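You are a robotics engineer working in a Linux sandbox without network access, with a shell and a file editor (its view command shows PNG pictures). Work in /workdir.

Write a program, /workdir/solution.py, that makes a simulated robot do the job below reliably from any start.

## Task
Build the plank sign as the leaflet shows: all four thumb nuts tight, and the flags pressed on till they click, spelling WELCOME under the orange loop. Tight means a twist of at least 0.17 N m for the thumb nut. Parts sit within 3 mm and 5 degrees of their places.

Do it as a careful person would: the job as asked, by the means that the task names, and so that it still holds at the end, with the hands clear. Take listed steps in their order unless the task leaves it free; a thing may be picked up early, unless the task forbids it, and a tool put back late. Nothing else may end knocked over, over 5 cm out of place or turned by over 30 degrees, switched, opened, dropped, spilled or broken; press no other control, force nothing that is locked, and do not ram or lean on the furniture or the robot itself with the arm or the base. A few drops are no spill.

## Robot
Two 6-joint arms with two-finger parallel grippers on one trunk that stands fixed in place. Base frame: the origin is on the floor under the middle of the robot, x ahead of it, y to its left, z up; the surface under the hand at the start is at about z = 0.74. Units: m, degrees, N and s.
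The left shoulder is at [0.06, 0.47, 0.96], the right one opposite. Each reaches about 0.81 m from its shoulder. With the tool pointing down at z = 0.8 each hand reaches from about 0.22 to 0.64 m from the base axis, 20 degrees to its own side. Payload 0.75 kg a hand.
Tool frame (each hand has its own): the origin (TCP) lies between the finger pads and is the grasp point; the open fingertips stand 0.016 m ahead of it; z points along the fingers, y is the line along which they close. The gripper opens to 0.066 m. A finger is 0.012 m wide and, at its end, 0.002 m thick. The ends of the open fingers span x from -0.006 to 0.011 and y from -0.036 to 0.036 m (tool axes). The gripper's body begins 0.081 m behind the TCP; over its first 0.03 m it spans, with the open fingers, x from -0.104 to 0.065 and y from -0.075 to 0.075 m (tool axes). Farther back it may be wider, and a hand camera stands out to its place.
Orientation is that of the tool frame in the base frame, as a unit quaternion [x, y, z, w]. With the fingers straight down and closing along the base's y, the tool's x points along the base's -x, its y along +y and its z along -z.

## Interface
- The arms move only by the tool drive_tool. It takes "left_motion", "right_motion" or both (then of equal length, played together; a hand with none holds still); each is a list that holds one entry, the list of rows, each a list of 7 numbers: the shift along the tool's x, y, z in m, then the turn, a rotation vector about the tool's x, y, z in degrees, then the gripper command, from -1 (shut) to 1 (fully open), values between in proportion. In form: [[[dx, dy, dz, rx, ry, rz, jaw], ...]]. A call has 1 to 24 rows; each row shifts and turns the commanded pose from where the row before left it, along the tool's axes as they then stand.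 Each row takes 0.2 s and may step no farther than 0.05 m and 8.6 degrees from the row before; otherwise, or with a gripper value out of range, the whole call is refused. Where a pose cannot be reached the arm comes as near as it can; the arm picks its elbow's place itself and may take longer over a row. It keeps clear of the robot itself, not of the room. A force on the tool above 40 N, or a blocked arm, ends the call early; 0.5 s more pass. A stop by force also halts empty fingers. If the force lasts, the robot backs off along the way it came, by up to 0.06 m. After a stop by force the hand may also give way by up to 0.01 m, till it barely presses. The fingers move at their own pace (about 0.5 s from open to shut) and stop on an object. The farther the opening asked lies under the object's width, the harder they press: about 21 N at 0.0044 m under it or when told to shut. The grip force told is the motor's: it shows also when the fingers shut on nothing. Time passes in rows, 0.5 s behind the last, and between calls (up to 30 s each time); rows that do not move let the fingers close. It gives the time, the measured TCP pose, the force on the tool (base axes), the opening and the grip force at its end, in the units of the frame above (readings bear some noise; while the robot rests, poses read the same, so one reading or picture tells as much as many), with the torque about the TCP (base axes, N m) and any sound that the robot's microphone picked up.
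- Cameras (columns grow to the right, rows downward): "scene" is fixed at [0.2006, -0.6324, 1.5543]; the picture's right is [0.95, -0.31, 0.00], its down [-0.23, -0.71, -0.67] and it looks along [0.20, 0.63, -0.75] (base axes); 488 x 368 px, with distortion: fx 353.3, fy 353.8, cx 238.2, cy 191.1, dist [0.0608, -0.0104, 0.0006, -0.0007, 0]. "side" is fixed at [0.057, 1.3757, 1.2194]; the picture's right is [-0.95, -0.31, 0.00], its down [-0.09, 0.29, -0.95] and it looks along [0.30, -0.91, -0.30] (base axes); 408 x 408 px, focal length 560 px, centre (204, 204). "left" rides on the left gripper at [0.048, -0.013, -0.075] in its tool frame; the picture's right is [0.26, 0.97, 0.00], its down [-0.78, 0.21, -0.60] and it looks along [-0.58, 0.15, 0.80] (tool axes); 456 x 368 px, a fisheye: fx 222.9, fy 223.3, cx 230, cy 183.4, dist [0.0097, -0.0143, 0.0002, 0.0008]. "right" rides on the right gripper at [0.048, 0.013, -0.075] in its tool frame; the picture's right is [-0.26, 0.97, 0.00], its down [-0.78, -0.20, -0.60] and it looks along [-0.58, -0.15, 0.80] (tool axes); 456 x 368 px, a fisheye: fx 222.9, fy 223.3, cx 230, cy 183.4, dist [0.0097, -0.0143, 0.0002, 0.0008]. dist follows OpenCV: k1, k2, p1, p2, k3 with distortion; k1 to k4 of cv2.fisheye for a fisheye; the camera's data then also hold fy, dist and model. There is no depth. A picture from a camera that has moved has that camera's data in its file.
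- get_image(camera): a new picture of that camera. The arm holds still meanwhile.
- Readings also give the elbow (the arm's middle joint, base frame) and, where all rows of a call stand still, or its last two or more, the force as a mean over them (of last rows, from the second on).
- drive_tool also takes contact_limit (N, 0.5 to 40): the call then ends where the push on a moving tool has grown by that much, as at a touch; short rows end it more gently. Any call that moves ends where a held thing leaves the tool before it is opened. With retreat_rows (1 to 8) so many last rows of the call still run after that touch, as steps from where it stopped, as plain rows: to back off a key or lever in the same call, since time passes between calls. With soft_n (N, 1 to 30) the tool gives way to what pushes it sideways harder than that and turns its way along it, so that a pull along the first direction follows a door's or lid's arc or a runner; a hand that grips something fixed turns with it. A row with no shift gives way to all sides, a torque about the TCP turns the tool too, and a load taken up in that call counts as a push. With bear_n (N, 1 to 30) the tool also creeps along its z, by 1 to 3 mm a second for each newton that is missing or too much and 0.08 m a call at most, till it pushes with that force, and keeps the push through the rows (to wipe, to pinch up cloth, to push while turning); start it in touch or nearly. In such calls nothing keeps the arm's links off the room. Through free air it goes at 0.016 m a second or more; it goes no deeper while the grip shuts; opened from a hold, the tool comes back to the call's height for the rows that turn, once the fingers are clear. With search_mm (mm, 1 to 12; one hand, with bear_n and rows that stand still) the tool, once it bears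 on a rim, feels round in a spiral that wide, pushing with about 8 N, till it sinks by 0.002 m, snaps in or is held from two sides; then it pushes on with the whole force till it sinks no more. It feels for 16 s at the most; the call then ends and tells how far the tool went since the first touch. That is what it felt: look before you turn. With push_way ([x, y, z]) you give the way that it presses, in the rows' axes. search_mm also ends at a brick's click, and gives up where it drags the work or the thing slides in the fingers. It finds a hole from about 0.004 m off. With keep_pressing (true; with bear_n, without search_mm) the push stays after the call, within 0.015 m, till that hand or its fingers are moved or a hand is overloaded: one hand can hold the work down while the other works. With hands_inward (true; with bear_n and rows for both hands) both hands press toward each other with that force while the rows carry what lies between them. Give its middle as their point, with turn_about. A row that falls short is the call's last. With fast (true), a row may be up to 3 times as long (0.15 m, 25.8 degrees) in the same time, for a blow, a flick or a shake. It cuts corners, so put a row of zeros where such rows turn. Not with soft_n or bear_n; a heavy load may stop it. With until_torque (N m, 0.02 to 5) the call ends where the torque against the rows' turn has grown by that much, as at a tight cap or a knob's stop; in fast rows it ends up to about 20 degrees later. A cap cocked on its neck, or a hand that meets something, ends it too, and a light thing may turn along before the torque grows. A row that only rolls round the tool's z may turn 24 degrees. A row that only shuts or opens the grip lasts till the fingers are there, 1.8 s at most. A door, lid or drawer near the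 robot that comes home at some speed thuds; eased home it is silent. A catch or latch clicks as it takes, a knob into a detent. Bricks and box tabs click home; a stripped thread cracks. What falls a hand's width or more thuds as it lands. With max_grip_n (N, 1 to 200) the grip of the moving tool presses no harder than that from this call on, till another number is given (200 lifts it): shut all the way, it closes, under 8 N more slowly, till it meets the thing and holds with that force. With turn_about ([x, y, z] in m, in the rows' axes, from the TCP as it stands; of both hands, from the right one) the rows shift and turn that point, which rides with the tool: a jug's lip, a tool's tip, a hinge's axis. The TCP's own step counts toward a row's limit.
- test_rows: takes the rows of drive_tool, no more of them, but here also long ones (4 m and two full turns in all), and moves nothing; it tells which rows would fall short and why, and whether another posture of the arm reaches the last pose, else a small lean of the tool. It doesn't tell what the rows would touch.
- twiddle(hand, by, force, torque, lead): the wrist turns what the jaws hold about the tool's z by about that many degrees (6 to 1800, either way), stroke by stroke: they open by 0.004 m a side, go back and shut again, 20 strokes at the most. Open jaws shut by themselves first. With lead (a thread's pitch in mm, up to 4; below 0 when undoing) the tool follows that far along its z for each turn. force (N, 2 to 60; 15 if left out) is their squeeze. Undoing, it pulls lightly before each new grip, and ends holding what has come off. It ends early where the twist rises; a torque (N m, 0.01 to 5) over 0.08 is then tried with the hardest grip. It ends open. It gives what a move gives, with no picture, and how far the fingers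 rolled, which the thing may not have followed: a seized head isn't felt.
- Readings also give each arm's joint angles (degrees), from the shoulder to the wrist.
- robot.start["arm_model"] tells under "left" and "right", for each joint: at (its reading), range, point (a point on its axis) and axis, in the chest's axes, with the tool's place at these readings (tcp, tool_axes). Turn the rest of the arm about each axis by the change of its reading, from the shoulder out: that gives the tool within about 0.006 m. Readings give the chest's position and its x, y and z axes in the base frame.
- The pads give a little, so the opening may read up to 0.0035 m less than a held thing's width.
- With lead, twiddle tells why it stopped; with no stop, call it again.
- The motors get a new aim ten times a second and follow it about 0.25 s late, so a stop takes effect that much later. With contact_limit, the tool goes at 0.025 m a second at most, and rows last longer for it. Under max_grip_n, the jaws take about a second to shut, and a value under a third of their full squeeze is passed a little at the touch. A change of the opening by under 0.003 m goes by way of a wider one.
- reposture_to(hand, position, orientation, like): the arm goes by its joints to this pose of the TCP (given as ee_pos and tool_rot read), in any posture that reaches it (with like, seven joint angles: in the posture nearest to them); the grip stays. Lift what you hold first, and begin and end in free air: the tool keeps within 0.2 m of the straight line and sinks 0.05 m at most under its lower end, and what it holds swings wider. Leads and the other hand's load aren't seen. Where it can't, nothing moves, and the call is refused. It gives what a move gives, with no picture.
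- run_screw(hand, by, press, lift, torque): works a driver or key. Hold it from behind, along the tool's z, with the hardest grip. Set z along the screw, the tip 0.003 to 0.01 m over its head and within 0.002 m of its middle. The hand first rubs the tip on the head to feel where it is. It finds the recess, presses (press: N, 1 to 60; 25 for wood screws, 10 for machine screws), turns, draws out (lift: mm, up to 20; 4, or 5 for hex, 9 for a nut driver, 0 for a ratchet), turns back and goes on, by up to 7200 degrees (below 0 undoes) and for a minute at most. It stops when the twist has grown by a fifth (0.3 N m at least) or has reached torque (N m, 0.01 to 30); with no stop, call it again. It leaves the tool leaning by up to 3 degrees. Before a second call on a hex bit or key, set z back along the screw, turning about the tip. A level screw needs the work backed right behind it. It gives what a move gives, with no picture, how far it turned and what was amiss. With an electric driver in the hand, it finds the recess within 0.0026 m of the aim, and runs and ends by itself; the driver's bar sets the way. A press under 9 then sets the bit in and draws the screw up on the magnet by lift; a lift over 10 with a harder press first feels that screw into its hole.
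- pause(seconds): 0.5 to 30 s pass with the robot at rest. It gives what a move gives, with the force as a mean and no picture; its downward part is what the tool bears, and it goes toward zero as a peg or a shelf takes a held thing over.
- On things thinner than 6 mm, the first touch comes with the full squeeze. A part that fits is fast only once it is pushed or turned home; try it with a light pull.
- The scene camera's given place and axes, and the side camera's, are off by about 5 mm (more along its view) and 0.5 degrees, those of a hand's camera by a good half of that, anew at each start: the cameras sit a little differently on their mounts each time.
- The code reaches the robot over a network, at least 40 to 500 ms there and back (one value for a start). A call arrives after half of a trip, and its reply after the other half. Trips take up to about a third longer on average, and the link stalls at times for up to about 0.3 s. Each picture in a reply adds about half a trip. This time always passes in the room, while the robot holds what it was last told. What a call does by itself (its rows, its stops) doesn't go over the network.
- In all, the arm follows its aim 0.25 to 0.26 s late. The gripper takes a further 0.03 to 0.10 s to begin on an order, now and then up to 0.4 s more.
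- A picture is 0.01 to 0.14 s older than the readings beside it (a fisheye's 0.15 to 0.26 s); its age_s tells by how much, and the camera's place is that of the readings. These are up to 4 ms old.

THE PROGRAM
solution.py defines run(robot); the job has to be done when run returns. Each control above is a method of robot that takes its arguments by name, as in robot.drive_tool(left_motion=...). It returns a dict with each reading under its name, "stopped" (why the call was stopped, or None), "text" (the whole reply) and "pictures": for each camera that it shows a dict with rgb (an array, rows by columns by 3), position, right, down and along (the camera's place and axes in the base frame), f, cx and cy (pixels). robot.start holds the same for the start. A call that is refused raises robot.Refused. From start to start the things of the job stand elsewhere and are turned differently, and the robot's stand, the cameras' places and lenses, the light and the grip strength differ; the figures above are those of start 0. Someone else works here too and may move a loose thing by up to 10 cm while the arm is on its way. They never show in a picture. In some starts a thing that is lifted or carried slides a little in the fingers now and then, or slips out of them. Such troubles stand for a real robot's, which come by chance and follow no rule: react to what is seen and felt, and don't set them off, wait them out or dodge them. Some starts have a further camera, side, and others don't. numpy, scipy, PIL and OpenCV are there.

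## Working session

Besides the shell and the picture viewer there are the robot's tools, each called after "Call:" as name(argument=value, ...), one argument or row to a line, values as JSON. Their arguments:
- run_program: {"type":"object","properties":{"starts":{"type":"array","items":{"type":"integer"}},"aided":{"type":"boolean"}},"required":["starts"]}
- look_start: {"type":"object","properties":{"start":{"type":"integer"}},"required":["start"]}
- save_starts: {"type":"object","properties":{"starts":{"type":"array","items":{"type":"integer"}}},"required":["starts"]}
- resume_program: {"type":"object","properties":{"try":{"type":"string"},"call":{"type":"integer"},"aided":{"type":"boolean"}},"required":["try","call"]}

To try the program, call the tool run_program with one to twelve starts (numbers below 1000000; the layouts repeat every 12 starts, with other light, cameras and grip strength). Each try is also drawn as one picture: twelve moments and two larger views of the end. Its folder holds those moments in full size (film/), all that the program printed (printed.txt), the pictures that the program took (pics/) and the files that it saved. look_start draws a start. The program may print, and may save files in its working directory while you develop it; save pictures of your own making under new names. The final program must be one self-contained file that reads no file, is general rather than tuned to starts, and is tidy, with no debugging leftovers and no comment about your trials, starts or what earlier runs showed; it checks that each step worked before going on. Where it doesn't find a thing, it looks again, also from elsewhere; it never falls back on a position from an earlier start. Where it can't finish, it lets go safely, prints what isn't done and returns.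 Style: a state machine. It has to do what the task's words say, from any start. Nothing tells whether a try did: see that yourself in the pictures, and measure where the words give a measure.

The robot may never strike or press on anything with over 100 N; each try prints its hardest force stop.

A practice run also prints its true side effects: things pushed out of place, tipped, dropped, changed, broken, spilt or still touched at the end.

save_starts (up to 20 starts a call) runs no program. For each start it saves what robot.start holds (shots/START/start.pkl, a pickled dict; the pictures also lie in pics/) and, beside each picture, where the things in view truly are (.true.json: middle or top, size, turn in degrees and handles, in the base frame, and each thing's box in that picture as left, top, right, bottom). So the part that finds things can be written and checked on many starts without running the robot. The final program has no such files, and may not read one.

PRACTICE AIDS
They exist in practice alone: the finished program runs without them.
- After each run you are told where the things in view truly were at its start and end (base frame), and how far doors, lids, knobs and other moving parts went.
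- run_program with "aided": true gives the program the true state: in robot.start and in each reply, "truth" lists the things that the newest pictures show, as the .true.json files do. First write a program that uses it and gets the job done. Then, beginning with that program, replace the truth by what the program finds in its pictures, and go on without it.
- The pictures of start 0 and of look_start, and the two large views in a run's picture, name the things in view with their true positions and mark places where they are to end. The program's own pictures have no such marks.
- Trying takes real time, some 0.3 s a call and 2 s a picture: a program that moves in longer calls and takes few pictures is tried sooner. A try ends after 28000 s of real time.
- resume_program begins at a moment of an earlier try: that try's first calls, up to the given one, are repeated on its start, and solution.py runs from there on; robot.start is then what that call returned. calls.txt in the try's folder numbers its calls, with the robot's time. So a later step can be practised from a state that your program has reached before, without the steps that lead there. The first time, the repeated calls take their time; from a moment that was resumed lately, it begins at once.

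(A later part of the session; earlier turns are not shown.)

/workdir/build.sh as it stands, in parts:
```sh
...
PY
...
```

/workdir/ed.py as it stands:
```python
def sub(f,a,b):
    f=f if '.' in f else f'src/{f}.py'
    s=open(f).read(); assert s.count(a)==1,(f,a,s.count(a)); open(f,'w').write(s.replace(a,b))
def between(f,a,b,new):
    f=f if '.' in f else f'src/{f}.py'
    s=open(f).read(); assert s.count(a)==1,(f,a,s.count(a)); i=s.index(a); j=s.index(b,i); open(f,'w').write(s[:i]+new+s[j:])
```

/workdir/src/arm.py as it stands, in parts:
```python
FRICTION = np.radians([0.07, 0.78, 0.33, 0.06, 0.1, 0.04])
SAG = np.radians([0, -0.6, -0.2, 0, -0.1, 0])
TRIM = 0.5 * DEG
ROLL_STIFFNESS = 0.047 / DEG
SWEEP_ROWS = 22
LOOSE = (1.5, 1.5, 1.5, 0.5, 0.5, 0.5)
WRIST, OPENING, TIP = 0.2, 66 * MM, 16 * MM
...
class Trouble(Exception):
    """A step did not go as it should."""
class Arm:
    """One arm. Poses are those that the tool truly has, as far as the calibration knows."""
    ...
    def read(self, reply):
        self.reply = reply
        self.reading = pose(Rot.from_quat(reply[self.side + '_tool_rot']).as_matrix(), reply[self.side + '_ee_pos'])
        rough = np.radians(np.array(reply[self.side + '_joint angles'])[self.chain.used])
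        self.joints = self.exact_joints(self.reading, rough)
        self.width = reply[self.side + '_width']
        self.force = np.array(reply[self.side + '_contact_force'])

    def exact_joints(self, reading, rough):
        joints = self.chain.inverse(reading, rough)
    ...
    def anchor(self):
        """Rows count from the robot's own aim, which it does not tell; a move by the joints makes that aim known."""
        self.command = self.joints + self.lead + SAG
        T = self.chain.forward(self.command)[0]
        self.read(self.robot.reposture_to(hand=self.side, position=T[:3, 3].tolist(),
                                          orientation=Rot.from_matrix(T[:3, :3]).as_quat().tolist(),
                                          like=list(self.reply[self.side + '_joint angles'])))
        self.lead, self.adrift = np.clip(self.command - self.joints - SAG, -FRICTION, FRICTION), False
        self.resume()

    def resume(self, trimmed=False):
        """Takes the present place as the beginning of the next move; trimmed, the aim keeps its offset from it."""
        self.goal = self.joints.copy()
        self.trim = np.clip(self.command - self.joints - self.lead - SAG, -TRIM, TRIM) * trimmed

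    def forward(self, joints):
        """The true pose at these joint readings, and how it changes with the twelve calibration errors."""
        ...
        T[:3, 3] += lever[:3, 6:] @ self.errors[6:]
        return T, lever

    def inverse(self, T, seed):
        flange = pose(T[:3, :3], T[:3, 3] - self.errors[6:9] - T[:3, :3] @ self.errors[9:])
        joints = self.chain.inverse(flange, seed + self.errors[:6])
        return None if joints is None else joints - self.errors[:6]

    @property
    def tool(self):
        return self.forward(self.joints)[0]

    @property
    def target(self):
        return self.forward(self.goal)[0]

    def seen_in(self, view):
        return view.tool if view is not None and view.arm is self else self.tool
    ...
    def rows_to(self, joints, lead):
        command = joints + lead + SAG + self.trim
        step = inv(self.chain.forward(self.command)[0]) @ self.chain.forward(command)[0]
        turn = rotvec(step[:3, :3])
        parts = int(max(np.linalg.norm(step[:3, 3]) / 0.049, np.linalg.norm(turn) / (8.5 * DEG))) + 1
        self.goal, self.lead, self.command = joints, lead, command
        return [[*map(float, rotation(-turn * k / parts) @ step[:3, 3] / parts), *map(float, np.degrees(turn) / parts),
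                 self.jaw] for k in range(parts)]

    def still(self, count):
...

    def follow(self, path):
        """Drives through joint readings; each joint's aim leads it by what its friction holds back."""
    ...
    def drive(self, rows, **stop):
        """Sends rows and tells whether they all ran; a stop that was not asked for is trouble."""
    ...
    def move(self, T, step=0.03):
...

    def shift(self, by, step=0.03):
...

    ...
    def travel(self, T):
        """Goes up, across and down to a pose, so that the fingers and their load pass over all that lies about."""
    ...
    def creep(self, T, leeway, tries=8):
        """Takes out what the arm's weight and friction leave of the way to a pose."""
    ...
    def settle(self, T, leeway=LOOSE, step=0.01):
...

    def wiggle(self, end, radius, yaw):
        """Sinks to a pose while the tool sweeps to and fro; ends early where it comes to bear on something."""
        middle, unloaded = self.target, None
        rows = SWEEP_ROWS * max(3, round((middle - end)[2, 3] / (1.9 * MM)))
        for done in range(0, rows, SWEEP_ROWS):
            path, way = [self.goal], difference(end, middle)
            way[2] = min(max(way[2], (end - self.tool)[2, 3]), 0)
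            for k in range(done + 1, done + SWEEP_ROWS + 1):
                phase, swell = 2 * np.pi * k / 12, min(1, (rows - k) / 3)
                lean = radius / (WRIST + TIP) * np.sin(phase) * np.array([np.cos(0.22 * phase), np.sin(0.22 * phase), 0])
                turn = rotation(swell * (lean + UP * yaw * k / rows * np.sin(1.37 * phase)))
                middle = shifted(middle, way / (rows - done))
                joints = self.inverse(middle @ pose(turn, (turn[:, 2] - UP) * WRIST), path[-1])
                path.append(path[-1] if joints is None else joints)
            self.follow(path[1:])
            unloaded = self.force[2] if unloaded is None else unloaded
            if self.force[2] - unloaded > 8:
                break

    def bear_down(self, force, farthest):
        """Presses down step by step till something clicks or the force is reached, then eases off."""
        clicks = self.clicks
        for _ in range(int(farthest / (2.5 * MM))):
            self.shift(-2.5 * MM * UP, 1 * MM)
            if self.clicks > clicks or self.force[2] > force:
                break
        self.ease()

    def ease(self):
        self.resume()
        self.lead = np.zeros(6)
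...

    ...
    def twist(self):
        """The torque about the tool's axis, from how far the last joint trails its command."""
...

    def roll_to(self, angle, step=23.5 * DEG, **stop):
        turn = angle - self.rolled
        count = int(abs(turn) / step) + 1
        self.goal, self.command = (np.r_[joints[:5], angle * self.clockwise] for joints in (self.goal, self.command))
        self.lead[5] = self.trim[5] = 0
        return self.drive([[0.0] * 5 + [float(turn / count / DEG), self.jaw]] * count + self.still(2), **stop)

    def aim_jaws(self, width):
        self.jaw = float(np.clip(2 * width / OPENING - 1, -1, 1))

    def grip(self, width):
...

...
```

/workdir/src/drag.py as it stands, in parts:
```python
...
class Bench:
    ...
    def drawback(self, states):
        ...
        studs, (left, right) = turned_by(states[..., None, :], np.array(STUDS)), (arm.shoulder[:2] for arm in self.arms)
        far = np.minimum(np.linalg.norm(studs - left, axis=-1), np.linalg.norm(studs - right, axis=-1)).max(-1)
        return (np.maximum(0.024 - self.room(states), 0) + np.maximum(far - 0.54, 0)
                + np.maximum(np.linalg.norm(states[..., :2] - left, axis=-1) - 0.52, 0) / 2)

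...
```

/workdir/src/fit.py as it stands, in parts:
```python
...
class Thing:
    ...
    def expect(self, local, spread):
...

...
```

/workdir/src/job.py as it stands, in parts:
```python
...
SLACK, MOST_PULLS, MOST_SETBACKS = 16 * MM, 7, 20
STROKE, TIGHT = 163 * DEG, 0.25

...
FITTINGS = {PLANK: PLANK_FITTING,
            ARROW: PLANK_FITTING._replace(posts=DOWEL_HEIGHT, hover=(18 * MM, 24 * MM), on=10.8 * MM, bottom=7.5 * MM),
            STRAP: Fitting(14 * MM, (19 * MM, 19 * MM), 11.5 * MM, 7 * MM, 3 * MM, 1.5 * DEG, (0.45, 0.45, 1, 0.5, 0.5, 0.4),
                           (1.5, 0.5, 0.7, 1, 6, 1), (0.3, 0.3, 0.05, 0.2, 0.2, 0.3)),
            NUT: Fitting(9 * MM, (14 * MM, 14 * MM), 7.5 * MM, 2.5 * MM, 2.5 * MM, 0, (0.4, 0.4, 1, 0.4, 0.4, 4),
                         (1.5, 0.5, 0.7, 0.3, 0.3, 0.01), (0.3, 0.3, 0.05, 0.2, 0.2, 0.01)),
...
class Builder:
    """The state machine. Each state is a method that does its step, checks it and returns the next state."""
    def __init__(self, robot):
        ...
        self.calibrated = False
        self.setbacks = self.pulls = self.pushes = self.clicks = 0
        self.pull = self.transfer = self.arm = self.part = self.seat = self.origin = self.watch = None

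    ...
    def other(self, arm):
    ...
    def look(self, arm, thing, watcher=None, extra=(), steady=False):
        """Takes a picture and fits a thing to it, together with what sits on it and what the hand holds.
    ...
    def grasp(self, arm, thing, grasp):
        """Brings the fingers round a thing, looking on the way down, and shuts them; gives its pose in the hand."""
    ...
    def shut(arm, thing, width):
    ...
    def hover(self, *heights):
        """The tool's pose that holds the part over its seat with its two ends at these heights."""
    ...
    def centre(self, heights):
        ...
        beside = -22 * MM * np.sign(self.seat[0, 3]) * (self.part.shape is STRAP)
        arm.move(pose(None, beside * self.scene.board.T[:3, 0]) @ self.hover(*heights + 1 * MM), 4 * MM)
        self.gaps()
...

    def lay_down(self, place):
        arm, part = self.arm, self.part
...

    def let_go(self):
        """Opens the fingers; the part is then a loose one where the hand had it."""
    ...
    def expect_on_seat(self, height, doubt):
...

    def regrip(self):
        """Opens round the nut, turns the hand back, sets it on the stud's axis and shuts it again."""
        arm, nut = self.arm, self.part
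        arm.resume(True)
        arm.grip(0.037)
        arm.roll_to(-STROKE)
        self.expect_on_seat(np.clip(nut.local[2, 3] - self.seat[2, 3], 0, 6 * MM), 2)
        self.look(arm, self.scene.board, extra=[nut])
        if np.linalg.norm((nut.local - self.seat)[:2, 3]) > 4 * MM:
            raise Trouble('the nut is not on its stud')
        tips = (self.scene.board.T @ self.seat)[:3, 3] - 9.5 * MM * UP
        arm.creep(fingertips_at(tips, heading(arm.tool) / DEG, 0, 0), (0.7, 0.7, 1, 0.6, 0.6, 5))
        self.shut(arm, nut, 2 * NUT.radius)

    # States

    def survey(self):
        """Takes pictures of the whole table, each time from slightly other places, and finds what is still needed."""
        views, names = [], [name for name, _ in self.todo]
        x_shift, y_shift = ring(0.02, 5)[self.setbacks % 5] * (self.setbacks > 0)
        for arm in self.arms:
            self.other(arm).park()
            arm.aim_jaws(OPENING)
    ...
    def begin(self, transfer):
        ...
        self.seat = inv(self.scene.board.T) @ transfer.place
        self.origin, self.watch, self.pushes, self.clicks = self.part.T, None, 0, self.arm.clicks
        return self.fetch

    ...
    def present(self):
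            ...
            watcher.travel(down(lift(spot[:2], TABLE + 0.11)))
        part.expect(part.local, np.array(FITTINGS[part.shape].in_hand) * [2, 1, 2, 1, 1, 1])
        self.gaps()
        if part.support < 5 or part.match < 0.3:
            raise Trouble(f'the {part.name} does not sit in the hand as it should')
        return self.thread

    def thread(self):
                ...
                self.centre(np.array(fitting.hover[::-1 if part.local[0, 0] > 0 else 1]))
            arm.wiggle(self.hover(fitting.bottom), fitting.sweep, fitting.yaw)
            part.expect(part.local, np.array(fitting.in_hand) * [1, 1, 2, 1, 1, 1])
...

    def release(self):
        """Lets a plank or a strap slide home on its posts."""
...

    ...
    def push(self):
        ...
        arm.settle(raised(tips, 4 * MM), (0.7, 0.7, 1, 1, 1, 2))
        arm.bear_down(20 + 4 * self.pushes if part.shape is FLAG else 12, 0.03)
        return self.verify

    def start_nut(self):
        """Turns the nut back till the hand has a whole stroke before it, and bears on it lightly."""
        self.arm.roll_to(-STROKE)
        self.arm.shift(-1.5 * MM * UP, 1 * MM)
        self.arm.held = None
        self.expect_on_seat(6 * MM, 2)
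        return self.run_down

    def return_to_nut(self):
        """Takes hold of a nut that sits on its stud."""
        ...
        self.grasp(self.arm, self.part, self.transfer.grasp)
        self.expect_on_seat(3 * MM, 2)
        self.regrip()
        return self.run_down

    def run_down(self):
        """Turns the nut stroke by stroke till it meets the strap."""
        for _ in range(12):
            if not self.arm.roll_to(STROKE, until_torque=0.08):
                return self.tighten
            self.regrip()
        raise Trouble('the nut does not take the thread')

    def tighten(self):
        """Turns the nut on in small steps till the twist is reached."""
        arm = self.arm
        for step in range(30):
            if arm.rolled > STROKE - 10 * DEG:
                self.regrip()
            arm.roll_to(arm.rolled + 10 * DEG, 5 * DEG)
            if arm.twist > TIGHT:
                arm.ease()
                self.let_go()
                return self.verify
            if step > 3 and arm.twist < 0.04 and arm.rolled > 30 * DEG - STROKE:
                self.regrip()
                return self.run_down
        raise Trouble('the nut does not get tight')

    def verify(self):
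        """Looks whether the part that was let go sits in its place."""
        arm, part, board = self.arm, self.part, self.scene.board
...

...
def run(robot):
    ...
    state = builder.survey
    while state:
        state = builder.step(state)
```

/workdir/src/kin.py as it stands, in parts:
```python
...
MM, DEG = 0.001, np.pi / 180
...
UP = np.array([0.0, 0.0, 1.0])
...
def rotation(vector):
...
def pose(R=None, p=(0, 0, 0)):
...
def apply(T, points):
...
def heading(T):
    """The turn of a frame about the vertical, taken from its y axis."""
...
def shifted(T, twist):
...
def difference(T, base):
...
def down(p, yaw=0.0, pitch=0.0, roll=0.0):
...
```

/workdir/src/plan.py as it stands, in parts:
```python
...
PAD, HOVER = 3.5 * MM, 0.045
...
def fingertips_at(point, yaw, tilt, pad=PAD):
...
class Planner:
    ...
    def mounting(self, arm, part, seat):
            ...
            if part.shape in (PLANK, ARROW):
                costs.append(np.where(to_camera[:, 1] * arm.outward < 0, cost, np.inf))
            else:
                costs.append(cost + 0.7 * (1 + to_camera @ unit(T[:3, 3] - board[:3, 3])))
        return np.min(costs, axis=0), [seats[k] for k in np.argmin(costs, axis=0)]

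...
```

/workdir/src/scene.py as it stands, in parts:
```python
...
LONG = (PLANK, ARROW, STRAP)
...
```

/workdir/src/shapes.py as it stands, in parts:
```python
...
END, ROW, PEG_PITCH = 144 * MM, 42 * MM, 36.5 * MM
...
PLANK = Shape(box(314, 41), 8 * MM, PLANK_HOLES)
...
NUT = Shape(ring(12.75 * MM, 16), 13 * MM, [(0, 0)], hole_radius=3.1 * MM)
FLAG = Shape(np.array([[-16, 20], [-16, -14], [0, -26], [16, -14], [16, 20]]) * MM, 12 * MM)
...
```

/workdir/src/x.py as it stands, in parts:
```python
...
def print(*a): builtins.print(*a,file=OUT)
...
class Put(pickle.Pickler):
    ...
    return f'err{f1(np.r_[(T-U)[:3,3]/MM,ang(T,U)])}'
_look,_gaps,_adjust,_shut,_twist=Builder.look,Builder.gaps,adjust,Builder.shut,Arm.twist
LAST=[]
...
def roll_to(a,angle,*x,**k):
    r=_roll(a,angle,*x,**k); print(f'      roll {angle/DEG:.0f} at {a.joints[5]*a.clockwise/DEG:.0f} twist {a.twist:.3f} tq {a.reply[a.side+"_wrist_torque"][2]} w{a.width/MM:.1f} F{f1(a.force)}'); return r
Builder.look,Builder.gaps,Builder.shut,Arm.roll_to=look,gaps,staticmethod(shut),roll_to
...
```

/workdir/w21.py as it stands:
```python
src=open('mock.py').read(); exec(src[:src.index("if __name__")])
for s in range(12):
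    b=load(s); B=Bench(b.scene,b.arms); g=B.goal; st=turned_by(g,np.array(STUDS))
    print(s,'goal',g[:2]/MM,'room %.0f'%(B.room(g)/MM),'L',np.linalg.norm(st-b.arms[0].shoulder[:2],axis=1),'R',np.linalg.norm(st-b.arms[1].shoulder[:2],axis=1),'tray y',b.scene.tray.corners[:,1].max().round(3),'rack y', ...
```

```bash
cd /workdir; cat > e1.py <<'EOF'
from ed import *
sub('arm',"FRICTION = np.radians([0.07, 0.78, 0.33, 0.06, 0.1, 0.04])","FRICTION = np.radians([0.07, 0.78, 0.4, 0.12, 0.15, 0.1])")
sub('arm',"SAG = np.radians([0, -0.6, -0.2, 0, -0.1, 0])","SAG = np.radians([0, -1.05, -0.47, 0, 0.1, 0])")
sub('arm',"""        self.command = self.joints + self.lead + SAG
""","""        self.command = self.joints + self.offset(self.joints, self.lead)
""")
sub('arm',"""        self.lead, self.adrift = np.clip(self.command - self.joints - SAG, -FRICTION, FRICTION), False
        self.resume()
""","""        self.adrift = False
        self.resume()

    def offset(self, joints, lead):
        \"\"\"How far the aim has to lie from the joints; at the shoulder, sag and friction grow with the reach.\"\"\"
        reach = np.linalg.norm((self.chain.forward(joints)[0][:3, 3] - self.shoulder)[:2])
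        return (lead + SAG) * [1, reach / 0.45, 1, 1, 1, 1]
""")
sub('arm',"np.clip(self.command - self.joints - self.lead - SAG, -TRIM, TRIM)","np.clip(self.command - self.joints - self.offset(self.joints, self.lead), -TRIM, TRIM)")
sub('arm',"command = joints + lead + SAG + self.trim","command = joints + self.offset(joints, lead) + self.trim")
between('arm',"    def bear_down(self","    def ease(self",'''    def bear_down(self, force, farthest):
        """Presses down step by step till something clicks or the force is reached; tells whether either came."""
        clicks = self.clicks
        for _ in range(int(farthest / (2 * MM))):
            self.shift(-2 * MM * UP, 1 * MM)
            if self.clicks > clicks or self.force[2] > force:
                return True
        return False

''')
sub('arm',"def wiggle(self, end, radius, yaw):","def wiggle(self, end, radius, yaw, pace):")
sub('arm',"round((middle - end)[2, 3] / (1.9 * MM))","round((middle - end)[2, 3] / pace)")
between('arm',"    def roll_to(self","    def aim_jaws(self",'''    def roll_to(self, angle, step=23.5 * DEG, **stop):
        """Turns the last joint alone and tells whether it got there."""
        turn = angle - self.rolled
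        count = int(abs(turn) / step) + 1
        self.goal, self.command = (np.r_[joints[:5], angle * self.clockwise] for joints in (self.goal, self.command))
        self.lead[5] = self.trim[5] = 0
        return self.drive([[0.0] * 5 + [float(turn / count / DEG), self.jaw]] * count + self.still(2), **stop)

''')
sub('job',"arm.wiggle(self.hover(fitting.bottom), fitting.sweep, fitting.yaw)","arm.wiggle(self.hover(fitting.bottom), fitting.sweep, fitting.yaw, (1.9 if part.shape in LONG else 1.1) * MM)")
sub('job',"@ self.hover(*heights + 1 * MM), 4 * MM)","@ self.hover(*heights + 3 * MM), 4 * MM)")
sub('job',"""    def lay_down(self, place):""",'''    def hold_down(self):
        """The other hand presses on its end of the sign, so that the board does not turn with the nut."""
        holder, board = self.other(self.arm), self.scene.board

        def tips(height):
            spots = apply(board.T, [(x, y, PLANK.height + height) for x in (-0.1, 0.1) for y in (-ROW, ROW)])
            spot = spots[np.linalg.norm(spots - holder.shoulder, axis=1).argmin()]
            return down(spot, 0, 0, -12 * holder.outward) @ pose(None, (-PAD, 0, -TIP))

        holder.aim_jaws(2 * MM)
        holder.travel(tips(HOVER))
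        self.look(holder, board)
        holder.settle(tips(4 * MM), (2, 2, 2, 1, 1, 2))
        if not holder.bear_down(14, 0.024):
            raise Trouble('the hand that holds the board down finds no rest')

    def lay_down(self, place):''')
sub('job',"""        part.expect(part.local, np.array(FITTINGS[part.shape].in_hand) * [2, 1, 2, 1, 1, 1])
""","""        if part.shape is NUT:
            self.hold_down()
        part.expect(part.local, np.array(FITTINGS[part.shape].in_hand) * [2, 1, 2, 1, 1, 1])
""")
sub('job',"""            arm.bear_down(20 + 4 * self.pushes if part.shape is FLAG else 12, 0.03)
""" [4:],"""        arm.bear_down(20 + 4 * self.pushes if part.shape is FLAG else 12, 0.03)
        arm.ease()
""")
sub('job',"""        self.expect_on_seat(3 * MM, 2)
        self.regrip()""","""        self.hold_down()
        self.expect_on_seat(3 * MM, 2)
        self.regrip()""")
sub('job',"heading(arm.tool) / DEG, 0, 0), (0.7","heading(arm.tool) / DEG, 0, 1.5 * MM), (0.7")
sub('plan',"""                costs.append(np.where(to_camera[:, 1] * arm.outward < 0, cost, np.inf))
""","""                costs.append(np.where(to_camera[:, 1] * arm.outward < 0, cost, np.inf))
            elif part.shape is NUT and (T - board)[1, 3] * arm.outward < 0:
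                costs.append(cost + np.inf)
""")
sub('drag',"""        far = np.minimum(np.linalg.norm(studs - left, axis=-1), np.linalg.norm(studs - right, axis=-1)).max(-1)
""","""        far = np.linalg.norm(studs - np.where(studs[..., 1:] > states[..., None, 1:2], left, right), axis=-1).max(-1)
""")
sub('x',"    try:\n        while state:","    try:\n        if conf.get('exp'): exec(open(conf['exp']).read(),{**G,'b':b}); state=None\n        while state:")
EOF
python3 e1.py && ./build.sh x && OMP_NUM_THREADS=1 python3 w21.py | cut -c1-100
cat > v/exp1.py <<'EOF'
arm=b.arm
b.hold_down(); h=b.other(arm); print('holder F',h.force, (h.tool-h.target)[:3,3]/MM)
for k in range(6):
    arm.roll_to(STROKE,until_torque=.08); b.regrip()
while arm.rolled<STROKE-10*DEG and arm.twist<.06: arm.roll_to(arm.rolled+8*DEG,4*DEG)
for k in range(22):
    if arm.rolled>STROKE-6*DEG: b.regrip()
    arm.roll_to(arm.rolled+3*DEG,3*DEG)
    if arm.width<.015: break
print('holder F',h.force)
arm.ease(); arm.grip(.037); b.expect_on_seat(0,2); b.look(arm,b.scene.board,extra=[b.part])
EOF
echo '{"resume":"/workdir/runs/024_start3/c0409_run_down.pkl","exp":"/workdir/v/exp1.py"}' > v/conf.json
```

```text
0 goal [325. 135.] room 25 L [0.57 0.53 0.36 0.29] R [0.55 0.51 0.81 0.78] tray y -0.048 rack y 0.35
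1 goal [325.11   0.  ] room 26 L [0.69 0.65 0.45 0.4 ] R [0.45 0.39 0.69 0.65] tray y -0.211 rack y 
2 goal [325. -10.] room 25 L [0.7  0.66 0.46 0.4 ] R [0.44 0.39 0.68 0.64] tray y -0.193 rack y 0.16
3 goal [360.  90.] room 28 L [0.63 0.58 0.42 0.35] R [0.54 0.49 0.78 0.75] tray y -0.096 rack y 0.27
4 goal [360.06  50.  ] room 34 L [0.66 0.62 0.44 0.38] R [0.51 0.46 0.75 0.71] tray y -0.14 rack y 0
5 goal [360.  50.] room 35 L [0.66 0.62 0.44 0.38] R [0.51 0.46 0.75 0.71] tray y -0.141 rack y 0.24
6 goal [360.  90.] room 26 L [0.63 0.58 0.42 0.35] R [0.54 0.49 0.78 0.75] tray y -0.094 rack y 0.29
7 goal [360.  90.] room 29 L [0.63 0.58 0.42 0.35] R [0.54 0.49 0.78 0.75] tray y -0.097 rack y 0.3 
8 goal [325.  15.] room 26 L [0.67 0.64 0.44 0.38] R [0.46 0.41 0.7  0.67] tray y -0.195 rack y 0.19
9 goal [360.  90.] room 28 L [0.63 0.58 0.42 0.35] R [0.54 0.49 0.78 0.75] tray y -0.096 rack y 0.27
10 goal [335.  30.] room 26 L [0.66 0.63 0.43 0.38] R [0.48 0.43 0.72 0.68] tray y -0.189 rack y 0.2
11 goal [345. -25.] room 11 L [0.72 0.68 0.48 0.43] R [0.44 0.39 0.67 0.64] tray y -0.194 rack y 0.1
```

Call:
resume_program(
  try="024_start3",
  call=409,
  aided=true,
)

```text
start 3: the program ran to its end; ended at 990 s after 78 calls; force stops 0; side effects: none; picture: runs/025_start3/film.png
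truly, at the start (base frame, m): sign backing board middle [0.495, 0.099, 0.758], turned -93.0 degrees; purple plank middle [0.438, 0.389, 0.76], turned -3.0 degrees; black plank middle [0.455, 0.589, 0.748], turned 0.0 degrees; green plank middle [0.435, 0.321, 0.76], turned -3.0 degrees; end strap middle [0.368, 0.522, 0.758], turned -93.0 degrees; end strap middle [0.528, 0.515, 0.758], turned -93.0 degrees; thumb nut middle [0.539, -0.344, 0.746], turned 10.0 degrees; thumb nut middle [0.37, -0.033, 0.746], turned -125.0 degrees; thumb nut middle [0.493, -0.25, 0.75], turned -90.0 degrees; thumb nut middle [0.355, 0.124, 0.746], turned -136.0 degrees; orange letter flag middle [0.264, -0.167, 0.746], turned 161.0 degrees; cream letter flag middle [0.312, -0.428, 0.746], turned -24.0 degrees; purple letter flag middle [0.635, -0.262, 0.746], turned 85.0 degrees; green letter flag middle [0.416, -0.402, 0.746], turned -129.0 degrees; yellow letter flag middle [0.377, -0.299, 0.75], turned 30.0 degrees; pink letter flag middle [0.339, 0.039, 0.746], turned 122.0 degrees
truly, at the end (base frame, m): sign backing board middle [0.381, 0.077, 0.758], turned -86.0 degrees; purple plank middle [0.402, 0.078, 0.758], turned 94.0 degrees; black plank middle [0.361, 0.068, 0.762], turned -86.0 degrees; green plank middle [0.319, 0.073, 0.758], turned 94.0 degrees; end strap middle [0.368, -0.052, 0.764], turned 94.0 degrees; end strap middle [0.351, 0.218, 0.764], turned -86.0 degrees; thumb nut middle [0.539, -0.344, 0.746], turned 10.0 degrees; thumb nut middle [0.309, 0.215, 0.774], turned -1.0 degrees; thumb nut middle [0.493, -0.25, 0.75], turned -90.0 degrees; thumb nut middle [0.26, -0.106, 0.746], turned -139.0 degrees; orange letter flag middle [0.264, -0.167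, 0.746], turned 161.0 degrees; cream letter flag middle [0.312, -0.428, 0.746], turned -24.0 degrees; purple letter flag middle [0.635, -0.262, 0.746], turned 85.0 degrees; green letter flag middle [0.416, -0.402, 0.746], turned -129.0 degrees; yellow letter flag middle [0.377, -0.298, 0.75], turned 30.0 degrees; pink letter flag middle [0.356, -0.193, 0.75], turned 137.0 degrees
setbacks 0 todo 11
```

```bash
cd /workdir; cut -c1-170 runs/025_start3/out.txt | grep -v 'roll -163'
```

```text
  411 look board m0.70/19 mv[0.7 0.9 -3.0 0.3] err[1.0 -1.9 -1.4 0.0] F[-7.4 -9.9 1.7]
holder F [-0.8 -1.  15. ] [0.5 0.7 6. ]
   >418  | stopped in row 7 (left hand): the torque grew by the amount asked; the commanded pose is now the mea
      roll 163 at -45 twist -0.000 tq -0.05 w21.9 F[1.4 -0.8 3.0]
  421 look board m1.00/8 mv[-0.6 0.7 3.1 -0.5] err[-0.5 -1.1 1.8 -0.4] F[1.1 -1.5 1.3] || nut m0.93/27 err[-1.0 -1.3 0.0 0.0] trueoff[0.7 0.5 5.5 0.0] tilt 0
      shut 23.6 of 25.5 F[3.8 -5.0 5.0]
      roll 163 at 162 twist 0.050 tq 0.08 w23.6 F[-3.4 2.1 3.2]
  428 look board m1.00/8 mv[-0.6 -0.0 0.3 0.2] err[-0.1 -1.1 2.1 -0.3] F[-1.9 2.4 1.8] || nut m0.93/28 err[-1.1 -1.1 -0.1 0.0] trueoff[0.7 0.5 4.5 0.0] tilt 0
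      shut 23.8 of 25.5 F[8.7 -8.0 0.2]
      roll 163 at 162 twist 0.042 tq 0.1 w23.8 F[7.1 -7.1 -2.5]
  435 look board m1.00/8 mv[-1.7 0.3 -1.2 0.7] err[-0.9 -0.5 0.9 -0.6] F[3.8 -4.4 -5.8] || nut m0.86/29 err[-0.7 -1.4 1.1 0.0] trueoff[0.6 0.9 3.5 0.0] tilt 0
      shut 22.6 of 25.5 F[-0.3 -0.4 4.0]
      roll 163 at 162 twist 0.046 tq 0.05 w22.2 F[2.8 -3.5 4.3]
  443 look board m0.91/8 mv[-0.9 0.0 -0.1 0.3] err[-0.7 -1.5 0.8 -0.3] F[-2.3 4.2 1.6] || nut m0.83/29 err[-1.5 -0.3 1.6 0.0] trueoff[1.5 -0.1 2.5 0.0] tilt 0
      shut 22.6 of 25.5 F[4.6 -4.5 -2.0]
      roll 163 at 162 twist 0.049 tq -0.03 w22.2 F[0.4 -1.7 -0.8]
  451 look board m1.00/8 mv[-1.2 -0.3 0.3 0.6] err[-0.9 -1.5 1.1 -0.7] F[1.9 -2.0 -4.6] || nut m0.90/30 err[-1.1 -1.2 1.5 0.0] trueoff[1.3 0.3 1.5 0.0] tilt 0
      shut 23.6 of 25.5 F[1.3 -1.1 -0.3]
      roll 163 at 161 twist 0.074 tq 0.13 w23.6 F[1.3 -1.4 1.9]
  458 look board m1.00/8 mv[-0.9 1.1 -0.1 0.2] err[-0.8 -1.4 1.0 -0.6] F[-1.0 0.3 1.8] || nut m0.87/30 err[-1.2 -1.1 0.8 0.0] trueoff[1.3 0.3 1.5 0.0] tilt 0
      shut 23.8 of 25.5 F[6.5 -5.8 -1.4]
      roll -156 at -157 twist 0.071 tq 0.12 w23.8 F[6.1 -6.2 -0.7]
      roll -153 at -154 twist 0.051 tq -0.01 w23.8 F[1.2 -0.9 -2.0]
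      roll -150 at -151 twist 0.078 tq 0.1 w23.8 F[3.0 -3.5 0.8]
      roll -147 at -148 twist 0.063 tq 0.17 w23.8 F[3.6 -2.9 -0.1]
      roll -144 at -145 twist 0.036 tq -0.01 w23.8 F[0.1 -0.4 -0.1]
      roll -141 at -142 twist 0.060 tq 0.14 w23.8 F[6.0 -5.6 -0.3]
      roll -138 at -139 twist 0.047 tq -0.01 w23.8 F[3.7 -3.9 -1.5]
      roll -135 at -136 twist 0.069 tq 0.11 w23.8 F[5.7 -6.1 0.2]
      roll -132 at -133 twist 0.035 tq -0.01 w23.8 F[3.1 -3.3 -0.3]
      roll -129 at -130 twist 0.075 tq 0.1 w23.8 F[5.7 -6.0 -0.6]
      roll -126 at -127 twist 0.059 tq 0.11 w23.8 F[0.6 -0.7 -1.0]
      roll -123 at -124 twist 0.052 tq -0.03 w23.8 F[0.1 -0.5 0.6]
      roll -120 at -121 twist 0.035 tq 0.01 w23.8 F[0.3 0.8 -0.6]
      roll -117 at -118 twist 0.067 tq 0.11 w23.8 F[4.7 -3.6 0.3]
      roll -114 at -114 twist 0.026 tq -0.03 w23.8 F[-0.2 -1.1 -0.6]
      roll -111 at -112 twist 0.034 tq -0.01 w23.8 F[1.6 0.0 0.1]
      roll -108 at -109 twist 0.055 tq -0.01 w23.8 F[-0.1 -0.4 0.4]
      roll -105 at -106 twist 0.039 tq -0.01 w23.8 F[0.7 -1.4 -0.4]
      roll -102 at -102 twist 0.028 tq -0.04 w23.8 F[2.4 -1.6 -0.8]
      roll -99 at -100 twist 0.043 tq 0.0 w23.8 F[1.2 -1.3 -0.3]
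      roll -96 at -97 twist 0.076 tq 0.1 w23.8 F[3.3 -2.8 -1.3]
      roll -93 at -94 twist 0.042 tq -0.01 w23.8 F[1.5 -1.7 0.5]
      roll -90 at -91 twist 0.039 tq -0.02 w23.8 F[0.1 -1.0 -1.0]
holder F [-0.8 -1.  15. ]
  487 look board m0.00/0 mv[0.7 -0.0 1.0 0.4] err[-0.2 -1.4 2.1 -0.1] F[2.0 -0.8 -0.3] || nut m0.86/29 err[-2.0 0.4 -0.2 0.0] trueoff[1.3 0.3 0.5 0.0] tilt 0
```

```bash
cd /workdir; cat > v/exp1.py <<'EOF'
arm=b.arm
b.hold_down(); h=b.other(arm); print('holder F',h.force, (h.tool-h.target)[:3,3]/MM)
for k in range(6):
    arm.roll_to(STROKE,until_torque=.25); b.regrip()
Put(open(f'c{b.robot.n:04d}_exp.pkl','wb')).dump((b,'tighten',b.robot.n))
tq=lambda: arm.reply[arm.side+'_wrist_torque'][2]
while arm.rolled<STROKE-10*DEG and tq()<.16: arm.roll_to(arm.rolled+8*DEG,4*DEG)
for k in range(26):
    if arm.rolled>STROKE-6*DEG: b.regrip()
    arm.roll_to(arm.rolled+2*DEG,3*DEG)
    if arm.width<.015: break
print('holder F',h.force)
arm.ease(); arm.grip(.037); b.expect_on_seat(0,2); b.look(arm,b.scene.board,extra=[b.part])
EOF
sed -i 's/at {a.joints\[5\]\*a.clockwise\/DEG:.0f} twist {a.twist:.3f}/lag {(a.command-a.joints)[5]*a.clockwise\/DEG:.2f}/' src/x.py; ./build.sh x
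```

```text
(no output)
```

Call:
resume_program(
  try="024_start3",
  call=409,
  aided=true,
)

```text
start 3: the program ran to its end; ended at 1030 s after 111 calls; force stops 0; side effects: we low is still touched; picture: runs/026_start3/film.png
truly, at the start (base frame, m): sign backing board middle [0.495, 0.099, 0.758], turned -93.0 degrees; purple plank middle [0.438, 0.389, 0.76], turned -3.0 degrees; black plank middle [0.455, 0.589, 0.748], turned 0.0 degrees; green plank middle [0.435, 0.321, 0.76], turned -3.0 degrees; end strap middle [0.368, 0.522, 0.758], turned -93.0 degrees; end strap middle [0.528, 0.515, 0.758], turned -93.0 degrees; thumb nut middle [0.539, -0.344, 0.746], turned 10.0 degrees; thumb nut middle [0.37, -0.033, 0.746], turned -125.0 degrees; thumb nut middle [0.493, -0.25, 0.75], turned -90.0 degrees; thumb nut middle [0.355, 0.124, 0.746], turned -136.0 degrees; orange letter flag middle [0.264, -0.167, 0.746], turned 161.0 degrees; cream letter flag middle [0.312, -0.428, 0.746], turned -24.0 degrees; purple letter flag middle [0.635, -0.262, 0.746], turned 85.0 degrees; green letter flag middle [0.416, -0.402, 0.746], turned -129.0 degrees; yellow letter flag middle [0.377, -0.299, 0.75], turned 30.0 degrees; pink letter flag middle [0.339, 0.039, 0.746], turned 122.0 degrees
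truly, at the end (base frame, m): sign backing board middle [0.381, 0.081, 0.758], turned -86.0 degrees; purple plank middle [0.403, 0.082, 0.758], turned 94.0 degrees; black plank middle [0.361, 0.071, 0.762], turned -86.0 degrees; green plank middle [0.32, 0.077, 0.758], turned 94.0 degrees; end strap middle [0.369, -0.048, 0.764], turned 95.0 degrees; end strap middle [0.35, 0.221, 0.764], turned -86.0 degrees; thumb nut middle [0.539, -0.344, 0.746], turned 10.0 degrees; thumb nut middle [0.308, 0.219, 0.773], turned -17.0 degrees; thumb nut middle [0.493, -0.25, 0.75], turned -90.0 degrees; thumb nut middle [0.26, -0.106, 0.746], turned -139.0 degrees; orange letter flag middle [0.264, -0.167, 0.746], turned 161.0 degrees; cream letter flag middle [0.312, -0.428, 0.746], turned -24.0 degrees; purple letter flag middle [0.635, -0.262, 0.746], turned 85.0 degrees; green letter flag middle [0.416, -0.402, 0.746], turned -129.0 degrees; yellow letter flag middle [0.377, -0.298, 0.75], turned 30.0 degrees; pink letter flag middle [0.356, -0.193, 0.75], turned 137.0 degrees
setbacks 0 todo 11
```

```bash
cd /workdir; grep -E 'roll|>|holder' runs/026_start3/out.txt | grep -v 'roll -163' | sed -E 's/ +roll//; s/ F.*//' | tr '\n' ';'; tail -1 runs/026_start3/out.txt
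```

```text
holder; 163 lag 0.82 tq 0.08 w21.9; 163 lag 0.60 tq -0.01 w22.0; 163 lag 1.16 tq 0.13 w22.6; 163 lag 0.66 tq -0.02 w23.8; 163 lag 0.79 tq 0.01 w23.8; 163 lag 0.41 tq -0.01 w22.0; -155 lag 0.43 tq -0.06 w22.6; -147 lag 0.50 tq 0.0 w22.6; -139 lag 0.60 tq 0.05 w22.6; -131 lag 0.39 tq 0.02 w22.6; -123 lag 0.63 tq -0.04 w22.6; -115 lag 0.42 tq 0.02 w22.6; -107 lag 0.35 tq -0.03 w22.6; -99 lag 0.49 tq 0.0 w22.4; -91 lag 0.45 tq 0.03 w22.2; -83 lag 0.87 tq 0.03 w22.2; -75 lag 0.58 tq 0.0 w22.2; -67 lag 0.58 tq 0.01 w22.2; -59 lag 0.65 tq 0.06 w22.2; -51 lag 0.61 tq 0.11 w22.2; -43 lag 0.58 tq 0.02 w22.2; -35 lag 0.56 tq 0.02 w22.2; -27 lag 0.72 tq 0.1 w22.2; -19 lag 0.58 tq 0.07 w22.2; -11 lag 0.64 tq 0.03 w22.2; -3 lag 0.46 tq 0.09 w22.2; 5 lag 0.59 tq 0.07 w22.2; 13 lag 0.42 tq 0.01 w22.2; 21 lag 0.92 tq 0.0 w22.2; 29 lag 0.62 tq 0.03 w22.2; 37 lag 0.59 tq 0.05 w22.2; 45 lag 0.99 tq 0.11 w22.2; 53 lag 1.19 tq 0.11 w22.0; 61 lag 1.45 tq 0.22 w22.0; 63 lag 1.70 tq 0.19 w22.0; 65 lag 1.64 tq 0.22 w22.0; 67 lag 1.88 tq 0.21 w22.0; 69 lag 1.68 tq 0.21 w22.0; 71 lag 2.14 tq 0.25 w22.0; 73 lag 2.39 tq 0.26 w22.0; 75 lag 2.25 tq 0.27 w22.2; 77 lag 2.51 tq 0.32 w22.2; 79 lag 2.62 tq 0.31 w22.2; 81 lag 2.64 tq 0.36 w22.2; 83 lag 2.63 tq 0.36 w22.2; 85 lag 2.96 tq 0.37 w22.2; 87 lag 2.92 tq 0.39 w22.4; 89 lag 2.78 tq 0.41 w22.4; 91 lag 2.54 tq 0.39 w22.6; 93 lag 2.82 tq 0.39 w22.8; 95 lag 2.62 tq 0.42 w23.0; 97 lag 2.53 tq 0.36 w23.0; 99 lag 2.75 tq 0.32 w23.2; 101 lag 2.54 tq 0.31 w23.2; 103 lag 1.17 tq 0.21 w23.0; 105 lag 2.77 tq 0.33 w23.0; 107 lag 3.46 tq 0.4 w23.0; 109 lag 3.66 tq 0.48 w23.0; 111 lag 4.17 tq 0.54 w23.0; 113 lag 1.69 tq 0.26 w22.4;holder;  520 look board m0.91/8 mv[-1.2 1.5 0.7 1.3] err[0.5 -1.5 1.7 0.3] F[-0.3 1.0 -0.3] || nut m0.88/30 err[-1.1 -0.0 -0.1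 0.0] trueoff[1.2 -0.7 -0.5 0.0] tilt 0
```

```bash
cd /workdir; cat > e1.py <<'EOF'
from ed import *
sub('arm',"ROLL_STIFFNESS = 0.047 / DEG\n","")
between('arm',"    @property\n    def twist(self):","    def roll_to(","")
sub('arm',"""        self.force = np.array(reply[self.side + '_contact_force'])
""","""        self.force = np.array(reply[self.side + '_contact_force'])
        self.twist = reply[self.side + '_wrist_torque'][2]
""")
between('arm',"    def wiggle(self","    def bear_down(self",'''    def wiggle(self, end, tight, radius, yaw, pace):
        """Sinks to a pose while the tool sweeps to and fro. Over the last, tight stretch it may come to rest sooner."""
        middle = self.target
        depth, stalled, phase = (middle - end)[2, 3], 0.0, 0.0
        for _ in range(int(depth / pace) + 8):
            path, left = [self.goal], (self.tool - end)[2, 3]
            if left < 0.7 * MM or stalled > 3 * MM:
                break
            sink = min(left, pace if left < tight + 3 * MM else 2 * MM)
            way = difference(end, middle) * sink / left
            way[2] = -sink
            for _ in range(SWEEP_ROWS):
                phase, middle = phase + 30 * DEG, shifted(middle, way / SWEEP_ROWS)
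                lean = radius / (WRIST + TIP) * np.sin(phase) * np.array([np.cos(0.22 * phase), np.sin(0.22 * phase), 0])
                turn = rotation(lean + UP * yaw * np.clip(1 - left / depth, 0, 1) * np.sin(1.37 * phase))
                joints = self.inverse(middle @ pose(turn, (turn[:, 2] - UP) * WRIST), path[-1])
                path.append(path[-1] if joints is None else joints)
            self.follow(path[1:])
            above = (self.tool - end)[2, 3]
            stalled = max(stalled + sink - (left - above), 0) * (above < tight + 2 * MM)
        self.move(middle, 1 * MM)

''')
sub('job',"STROKE, TIGHT = 163 * DEG, 0.25","STROKE, MOST_STROKES = 163 * DEG, 14\nSNUG, FIRM, TIGHT = 0.13, 0.25, 0.31")
sub('job',"self.setbacks = self.pulls = self.pushes = self.clicks = 0","self.setbacks = self.pulls = self.pushes = self.strokes = self.clicks = 0")
sub('job',"self.origin, self.watch, self.pushes, self.clicks = self.part.T, None, 0, self.arm.clicks","self.origin, self.watch, self.pushes, self.strokes, self.clicks = self.part.T, None, 0, 0, self.arm.clicks")
between('job',"    def regrip(self):","    # States",'''    def regrip(self):
        """Opens round the nut, sets the hand on the stud's axis, turns it back and shuts it again."""
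        arm, nut, board = self.arm, self.part, self.scene.board

        def on_axis():
            return fingertips_at((board.T @ self.seat)[:3, 3] - 9.5 * MM * UP, heading(arm.tool) / DEG, 0, 1.5 * MM)

        arm.resume(True)
        arm.grip(0.037)
        self.expect_on_seat(np.clip(nut.local[2, 3] - self.seat[2, 3], 0, 6 * MM), 2)
        self.look(arm, board, extra=[nut])
        if nut.match < 0.5 or np.linalg.norm((nut.local - self.seat)[:2, 3]) > 3.5 * MM:
            raise Trouble('the nut is not on its stud')
        arm.creep(on_axis(), (1.5, 1.5, 2, 1, 1, 5))
        arm.roll_to(-STROKE)
        arm.creep(on_axis(), (0.8, 0.8, 1.2, 0.7, 0.7, 5))
        self.shut(arm, nut, 2 * NUT.radius)

    def holds_well(self):
        return self.arm.width > self.transfer.grasp.width - 4.5 * MM and self.part.support > 5 and self.part.match > 0.6

''')
sub('job',"""        if part.support < 5 or part.match < 0.3:
""","""        if not self.holds_well():
""")
between('job',"            arm.wiggle(self.hover(fitting.bottom)","    def release(self):",'''            arm.wiggle(self.hover(fitting.bottom), fitting.posts - fitting.bottom, fitting.sweep, fitting.yaw,
                       1.7 * MM if part.shape in LONG else 0.8 * MM)
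            part.expect(part.local, np.array(fitting.in_hand) * [1, 1, 2, 1, 1, 1])
            gaps = self.gaps(True)
            if not self.holds_well():
                break
            on = (gaps[:, 2] < fitting.on) & (np.linalg.norm(gaps[:, :2], axis=1) < (4 * MM if part.shape in LONG else 2.2 * MM))
            if on.all():
                return {NUT: self.start_nut, FLAG: self.press}.get(part.shape, self.release)
        arm.ease()
        arm.move(self.hover(fitting.posts + 0.012), 3 * MM)
        raise Trouble(f'the {part.name} does not go on')

''')
between('job',"    def start_nut(self):","    def return_to_nut(",'''    def start_nut(self):
        """Turns the nut back on the stud's tip till the hand has a whole stroke before it."""
        self.arm.roll_to(-STROKE)
        self.arm.held = None
        self.expect_on_seat(6 * MM, 2)
        return self.run_down

''')
between('job',"    def run_down(self):","    def verify(self):",'''    def run_down(self):
        """Turns the nut stroke by stroke till it meets the strap."""
        while self.strokes < MOST_STROKES:
            self.strokes += 1
            if not self.arm.roll_to(STROKE, 15 * DEG, until_torque=SNUG):
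                return self.tighten
            self.regrip()
        raise Trouble('the nut does not take the thread')

    def tighten(self):
        """Turns the nut on in small steps till the twist is reached; the readings include the joint's own friction."""
        arm, twists = self.arm, [0.0] * 6
        for step in range(24):
            if arm.rolled > STROKE - 5 * DEG or arm.width < 18 * MM:
                self.regrip()
            arm.roll_to(arm.rolled + 5 * DEG)
            twists.append(arm.twist)
            if np.mean(twists[-2:]) > TIGHT or np.mean(twists[-6:]) > FIRM:
                arm.ease()
                self.let_go()
                return self.verify
            if step > 2 and np.mean(twists[-3:]) < SNUG:
                return self.run_down
        raise Trouble('the nut does not get tight')

''')
sub('x',"_look,_gaps,_adjust,_shut,_twist=Builder.look,Builder.gaps,adjust,Builder.shut,Arm.twist","_look,_gaps,_adjust,_shut=Builder.look,Builder.gaps,adjust,Builder.shut")
EOF
python3 e1.py && ./build.sh x; echo '{"setbacks":1}' > v/conf.json
```

```text
(no output)
```

Call:
run_program(
  starts=[6,1,5],
  aided=true,
)

```text
start 6: the program ran to its end; ended at 947 s after 516 calls; force stops 0; side effects: we low is still touched; we nut is still touched; picture: runs/027_start6/film.png
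truly, at the start (base frame, m): sign backing board middle [0.498, 0.11, 0.758], turned -91.0 degrees; purple plank middle [0.449, 0.406, 0.76], turned -5.0 degrees; black plank middle [0.463, 0.474, 0.764], turned -5.0 degrees; green plank middle [0.443, 0.339, 0.76], turned -5.0 degrees; end strap middle [0.384, 0.542, 0.758], turned -95.0 degrees; end strap middle [0.544, 0.529, 0.758], turned -95.0 degrees; thumb nut middle [0.386, -0.062, 0.746], turned 180.0 degrees; thumb nut middle [0.267, -0.364, 0.746], turned -16.0 degrees; thumb nut middle [0.348, 0.097, 0.746], turned 151.0 degrees; thumb nut middle [0.308, -0.053, 0.746], turned -70.0 degrees; orange letter flag middle [0.456, -0.26, 0.75], turned -63.0 degrees; cream letter flag middle [0.353, -0.153, 0.75], turned -86.0 degrees; purple letter flag middle [0.5, -0.188, 0.75], turned 145.0 degrees; green letter flag middle [0.387, -0.247, 0.75], turned 26.0 degrees; yellow letter flag middle [0.638, -0.089, 0.746], turned -44.0 degrees; pink letter flag middle [0.425, -0.397, 0.746], turned -29.0 degrees
truly, at the end (base frame, m): sign backing board middle [0.391, 0.087, 0.758], turned -90.0 degrees; purple plank middle [0.412, 0.088, 0.758], turned 90.0 degrees; black plank middle [0.37, 0.078, 0.762], turned -90.0 degrees; green plank middle [0.329, 0.089, 0.758], turned 90.0 degrees; end strap middle [0.369, -0.055, 0.764], turned 90.0 degrees; end strap middle [0.372, 0.23, 0.764], turned -89.0 degrees; thumb nut middle [0.331, 0.228, 0.79], turned -31.0 degrees; thumb nut middle [0.267, -0.364, 0.746], turned -16.0 degrees; thumb nut middle [0.457, -0.144, 0.75], turned 158.0 degrees; thumb nut middle [0.414, -0.166, 0.75], turned -70.0 degrees; orange letter flag middle [0.456, -0.26, 0.75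], turned -63.0 degrees; cream letter flag middle [0.353, -0.153, 0.75], turned -86.0 degrees; purple letter flag middle [0.5, -0.188, 0.75], turned 145.0 degrees; green letter flag middle [0.387, -0.247, 0.75], turned 26.0 degrees; yellow letter flag middle [0.638, -0.089, 0.746], turned -44.0 degrees; pink letter flag middle [0.425, -0.397, 0.746], turned -29.0 degrees
setbacks 2 todo 11

start 1: the program ran to its end; ended at 799 s after 382 calls; force stops 0; side effects: we low is still touched; we nut is still touched; picture: runs/027_start1/film.png
truly, at the start (base frame, m): sign backing board middle [0.481, 0.013, 0.758], turned -89.0 degrees; purple plank middle [0.454, 0.286, 0.76], turned 0.0 degrees; black plank middle [0.463, 0.354, 0.764], turned 0.0 degrees; green plank middle [0.454, 0.218, 0.76], turned 0.0 degrees; end strap middle [0.38, 0.417, 0.758], turned -90.0 degrees; end strap middle [0.54, 0.416, 0.758], turned -90.0 degrees; thumb nut middle [0.645, -0.102, 0.746], turned -152.0 degrees; thumb nut middle [0.296, 0.044, 0.746], turned 8.0 degrees; thumb nut middle [0.349, -0.314, 0.75], turned -152.0 degrees; thumb nut middle [0.413, -0.313, 0.75], turned -58.0 degrees; orange letter flag middle [0.555, -0.402, 0.75], turned -13.0 degrees; cream letter flag middle [0.486, -0.41, 0.75], turned -64.0 degrees; purple letter flag middle [0.503, -0.326, 0.75], turned -139.0 degrees; green letter flag middle [0.327, -0.238, 0.75], turned 144.0 degrees; yellow letter flag middle [0.613, -0.159, 0.746], turned -121.0 degrees; pink letter flag middle [0.309, -0.048, 0.746], turned 111.0 degrees
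truly, at the end (base frame, m): sign backing board middle [0.343, -0.004, 0.758], turned -93.0 degrees; purple plank middle [0.364, -0.004, 0.758], turned 87.0 degrees; black plank middle [0.322, -0.012, 0.762], turned -93.0 degrees; green plank middle [0.281, -0.001, 0.758], turned 88.0 degrees; end strap middle [0.316, -0.145, 0.764], turned 88.0 degrees; end strap middle [0.328, 0.14, 0.764], turned -93.0 degrees; thumb nut middle [0.645, -0.102, 0.746], turned -152.0 degrees; thumb nut middle [0.286, 0.141, 0.805], turned 140.0 degrees; thumb nut middle [0.349, -0.314, 0.75], turned -152.0 degrees; thumb nut middle [0.413, -0.313, 0.75], turned -58.0 degrees; orange letter flag middle [0.555, -0.402, 0.75], turned -13.0 degrees; cream letter flag middle [0.486, -0.41, 0.75], turned -64.0 degrees; purple letter flag middle [0.503, -0.326, 0.75], turned -139.0 degrees; green letter flag middle [0.327, -0.238, 0.75], turned 144.0 degrees; yellow letter flag middle [0.613, -0.159, 0.746], turned -121.0 degrees; pink letter flag middle [0.383, -0.261, 0.75], turned 135.0 degrees
setbacks 2 todo 11

start 5: the program ran to its end; ended at 566 s after 298 calls; force stops 0; side effects: we strap is still touched; we back is still touched; picture: runs/027_start5/film.png
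truly, at the start (base frame, m): sign backing board middle [0.481, 0.051, 0.758], turned 43.0 degrees; purple plank middle [0.473, 0.361, 0.76], turned 5.0 degrees; black plank middle [0.475, 0.43, 0.764], turned 5.0 degrees; green plank middle [0.479, 0.293, 0.76], turned 5.0 degrees; end strap middle [0.386, 0.483, 0.758], turned -85.0 degrees; end strap middle [0.545, 0.499, 0.758], turned -85.0 degrees; thumb nut middle [0.375, -0.347, 0.75], turned -66.0 degrees; thumb nut middle [0.556, -0.319, 0.75], turned -139.0 degrees; thumb nut middle [0.317, -0.22, 0.75], turned -58.0 degrees; thumb nut middle [0.397, -0.184, 0.75], turned 9.0 degrees; orange letter flag middle [0.446, -0.464, 0.746], turned -48.0 degrees; cream letter flag middle [0.45, -0.341, 0.75], turned -168.0 degrees; purple letter flag middle [0.468, -0.185, 0.75], turned 10.0 degrees; green letter flag middle [0.264, -0.157, 0.746], turned -154.0 degrees; yellow letter flag middle [0.483, -0.277, 0.75], turned -93.0 degrees; pink letter flag middle [0.304, -0.395, 0.746], turned -104.0 degrees
truly, at the end (base frame, m): sign backing board middle [0.34, 0.048, 0.758], turned 92.0 degrees; purple plank middle [0.318, 0.047, 0.758], turned 91.0 degrees; black plank middle [0.36, 0.056, 0.762], turned 92.0 degrees; green plank middle [0.402, 0.05, 0.758], turned 92.0 degrees; end strap middle [0.386, 0.483, 0.758], turned -85.0 degrees; end strap middle [0.268, 0.019, 0.759], turned 24.0 degrees; thumb nut middle [0.375, -0.347, 0.75], turned -66.0 degrees; thumb nut middle [0.556, -0.319, 0.75], turned -139.0 degrees; thumb nut middle [0.317, -0.22, 0.75], turned -58.0 degrees; thumb nut middle [0.397, -0.184, 0.75], turned 9.0 degrees; orange letter flag middle [0.446, -0.464, 0.746], turned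 -48.0 degrees; cream letter flag middle [0.45, -0.341, 0.75], turned -168.0 degrees; purple letter flag middle [0.468, -0.185, 0.75], turned 10.0 degrees; green letter flag middle [0.264, -0.157, 0.746], turned -154.0 degrees; yellow letter flag middle [0.483, -0.277, 0.75], turned -93.0 degrees; pink letter flag middle [0.304, -0.395, 0.746], turned -104.0 degrees
setbacks 2 todo 13
```

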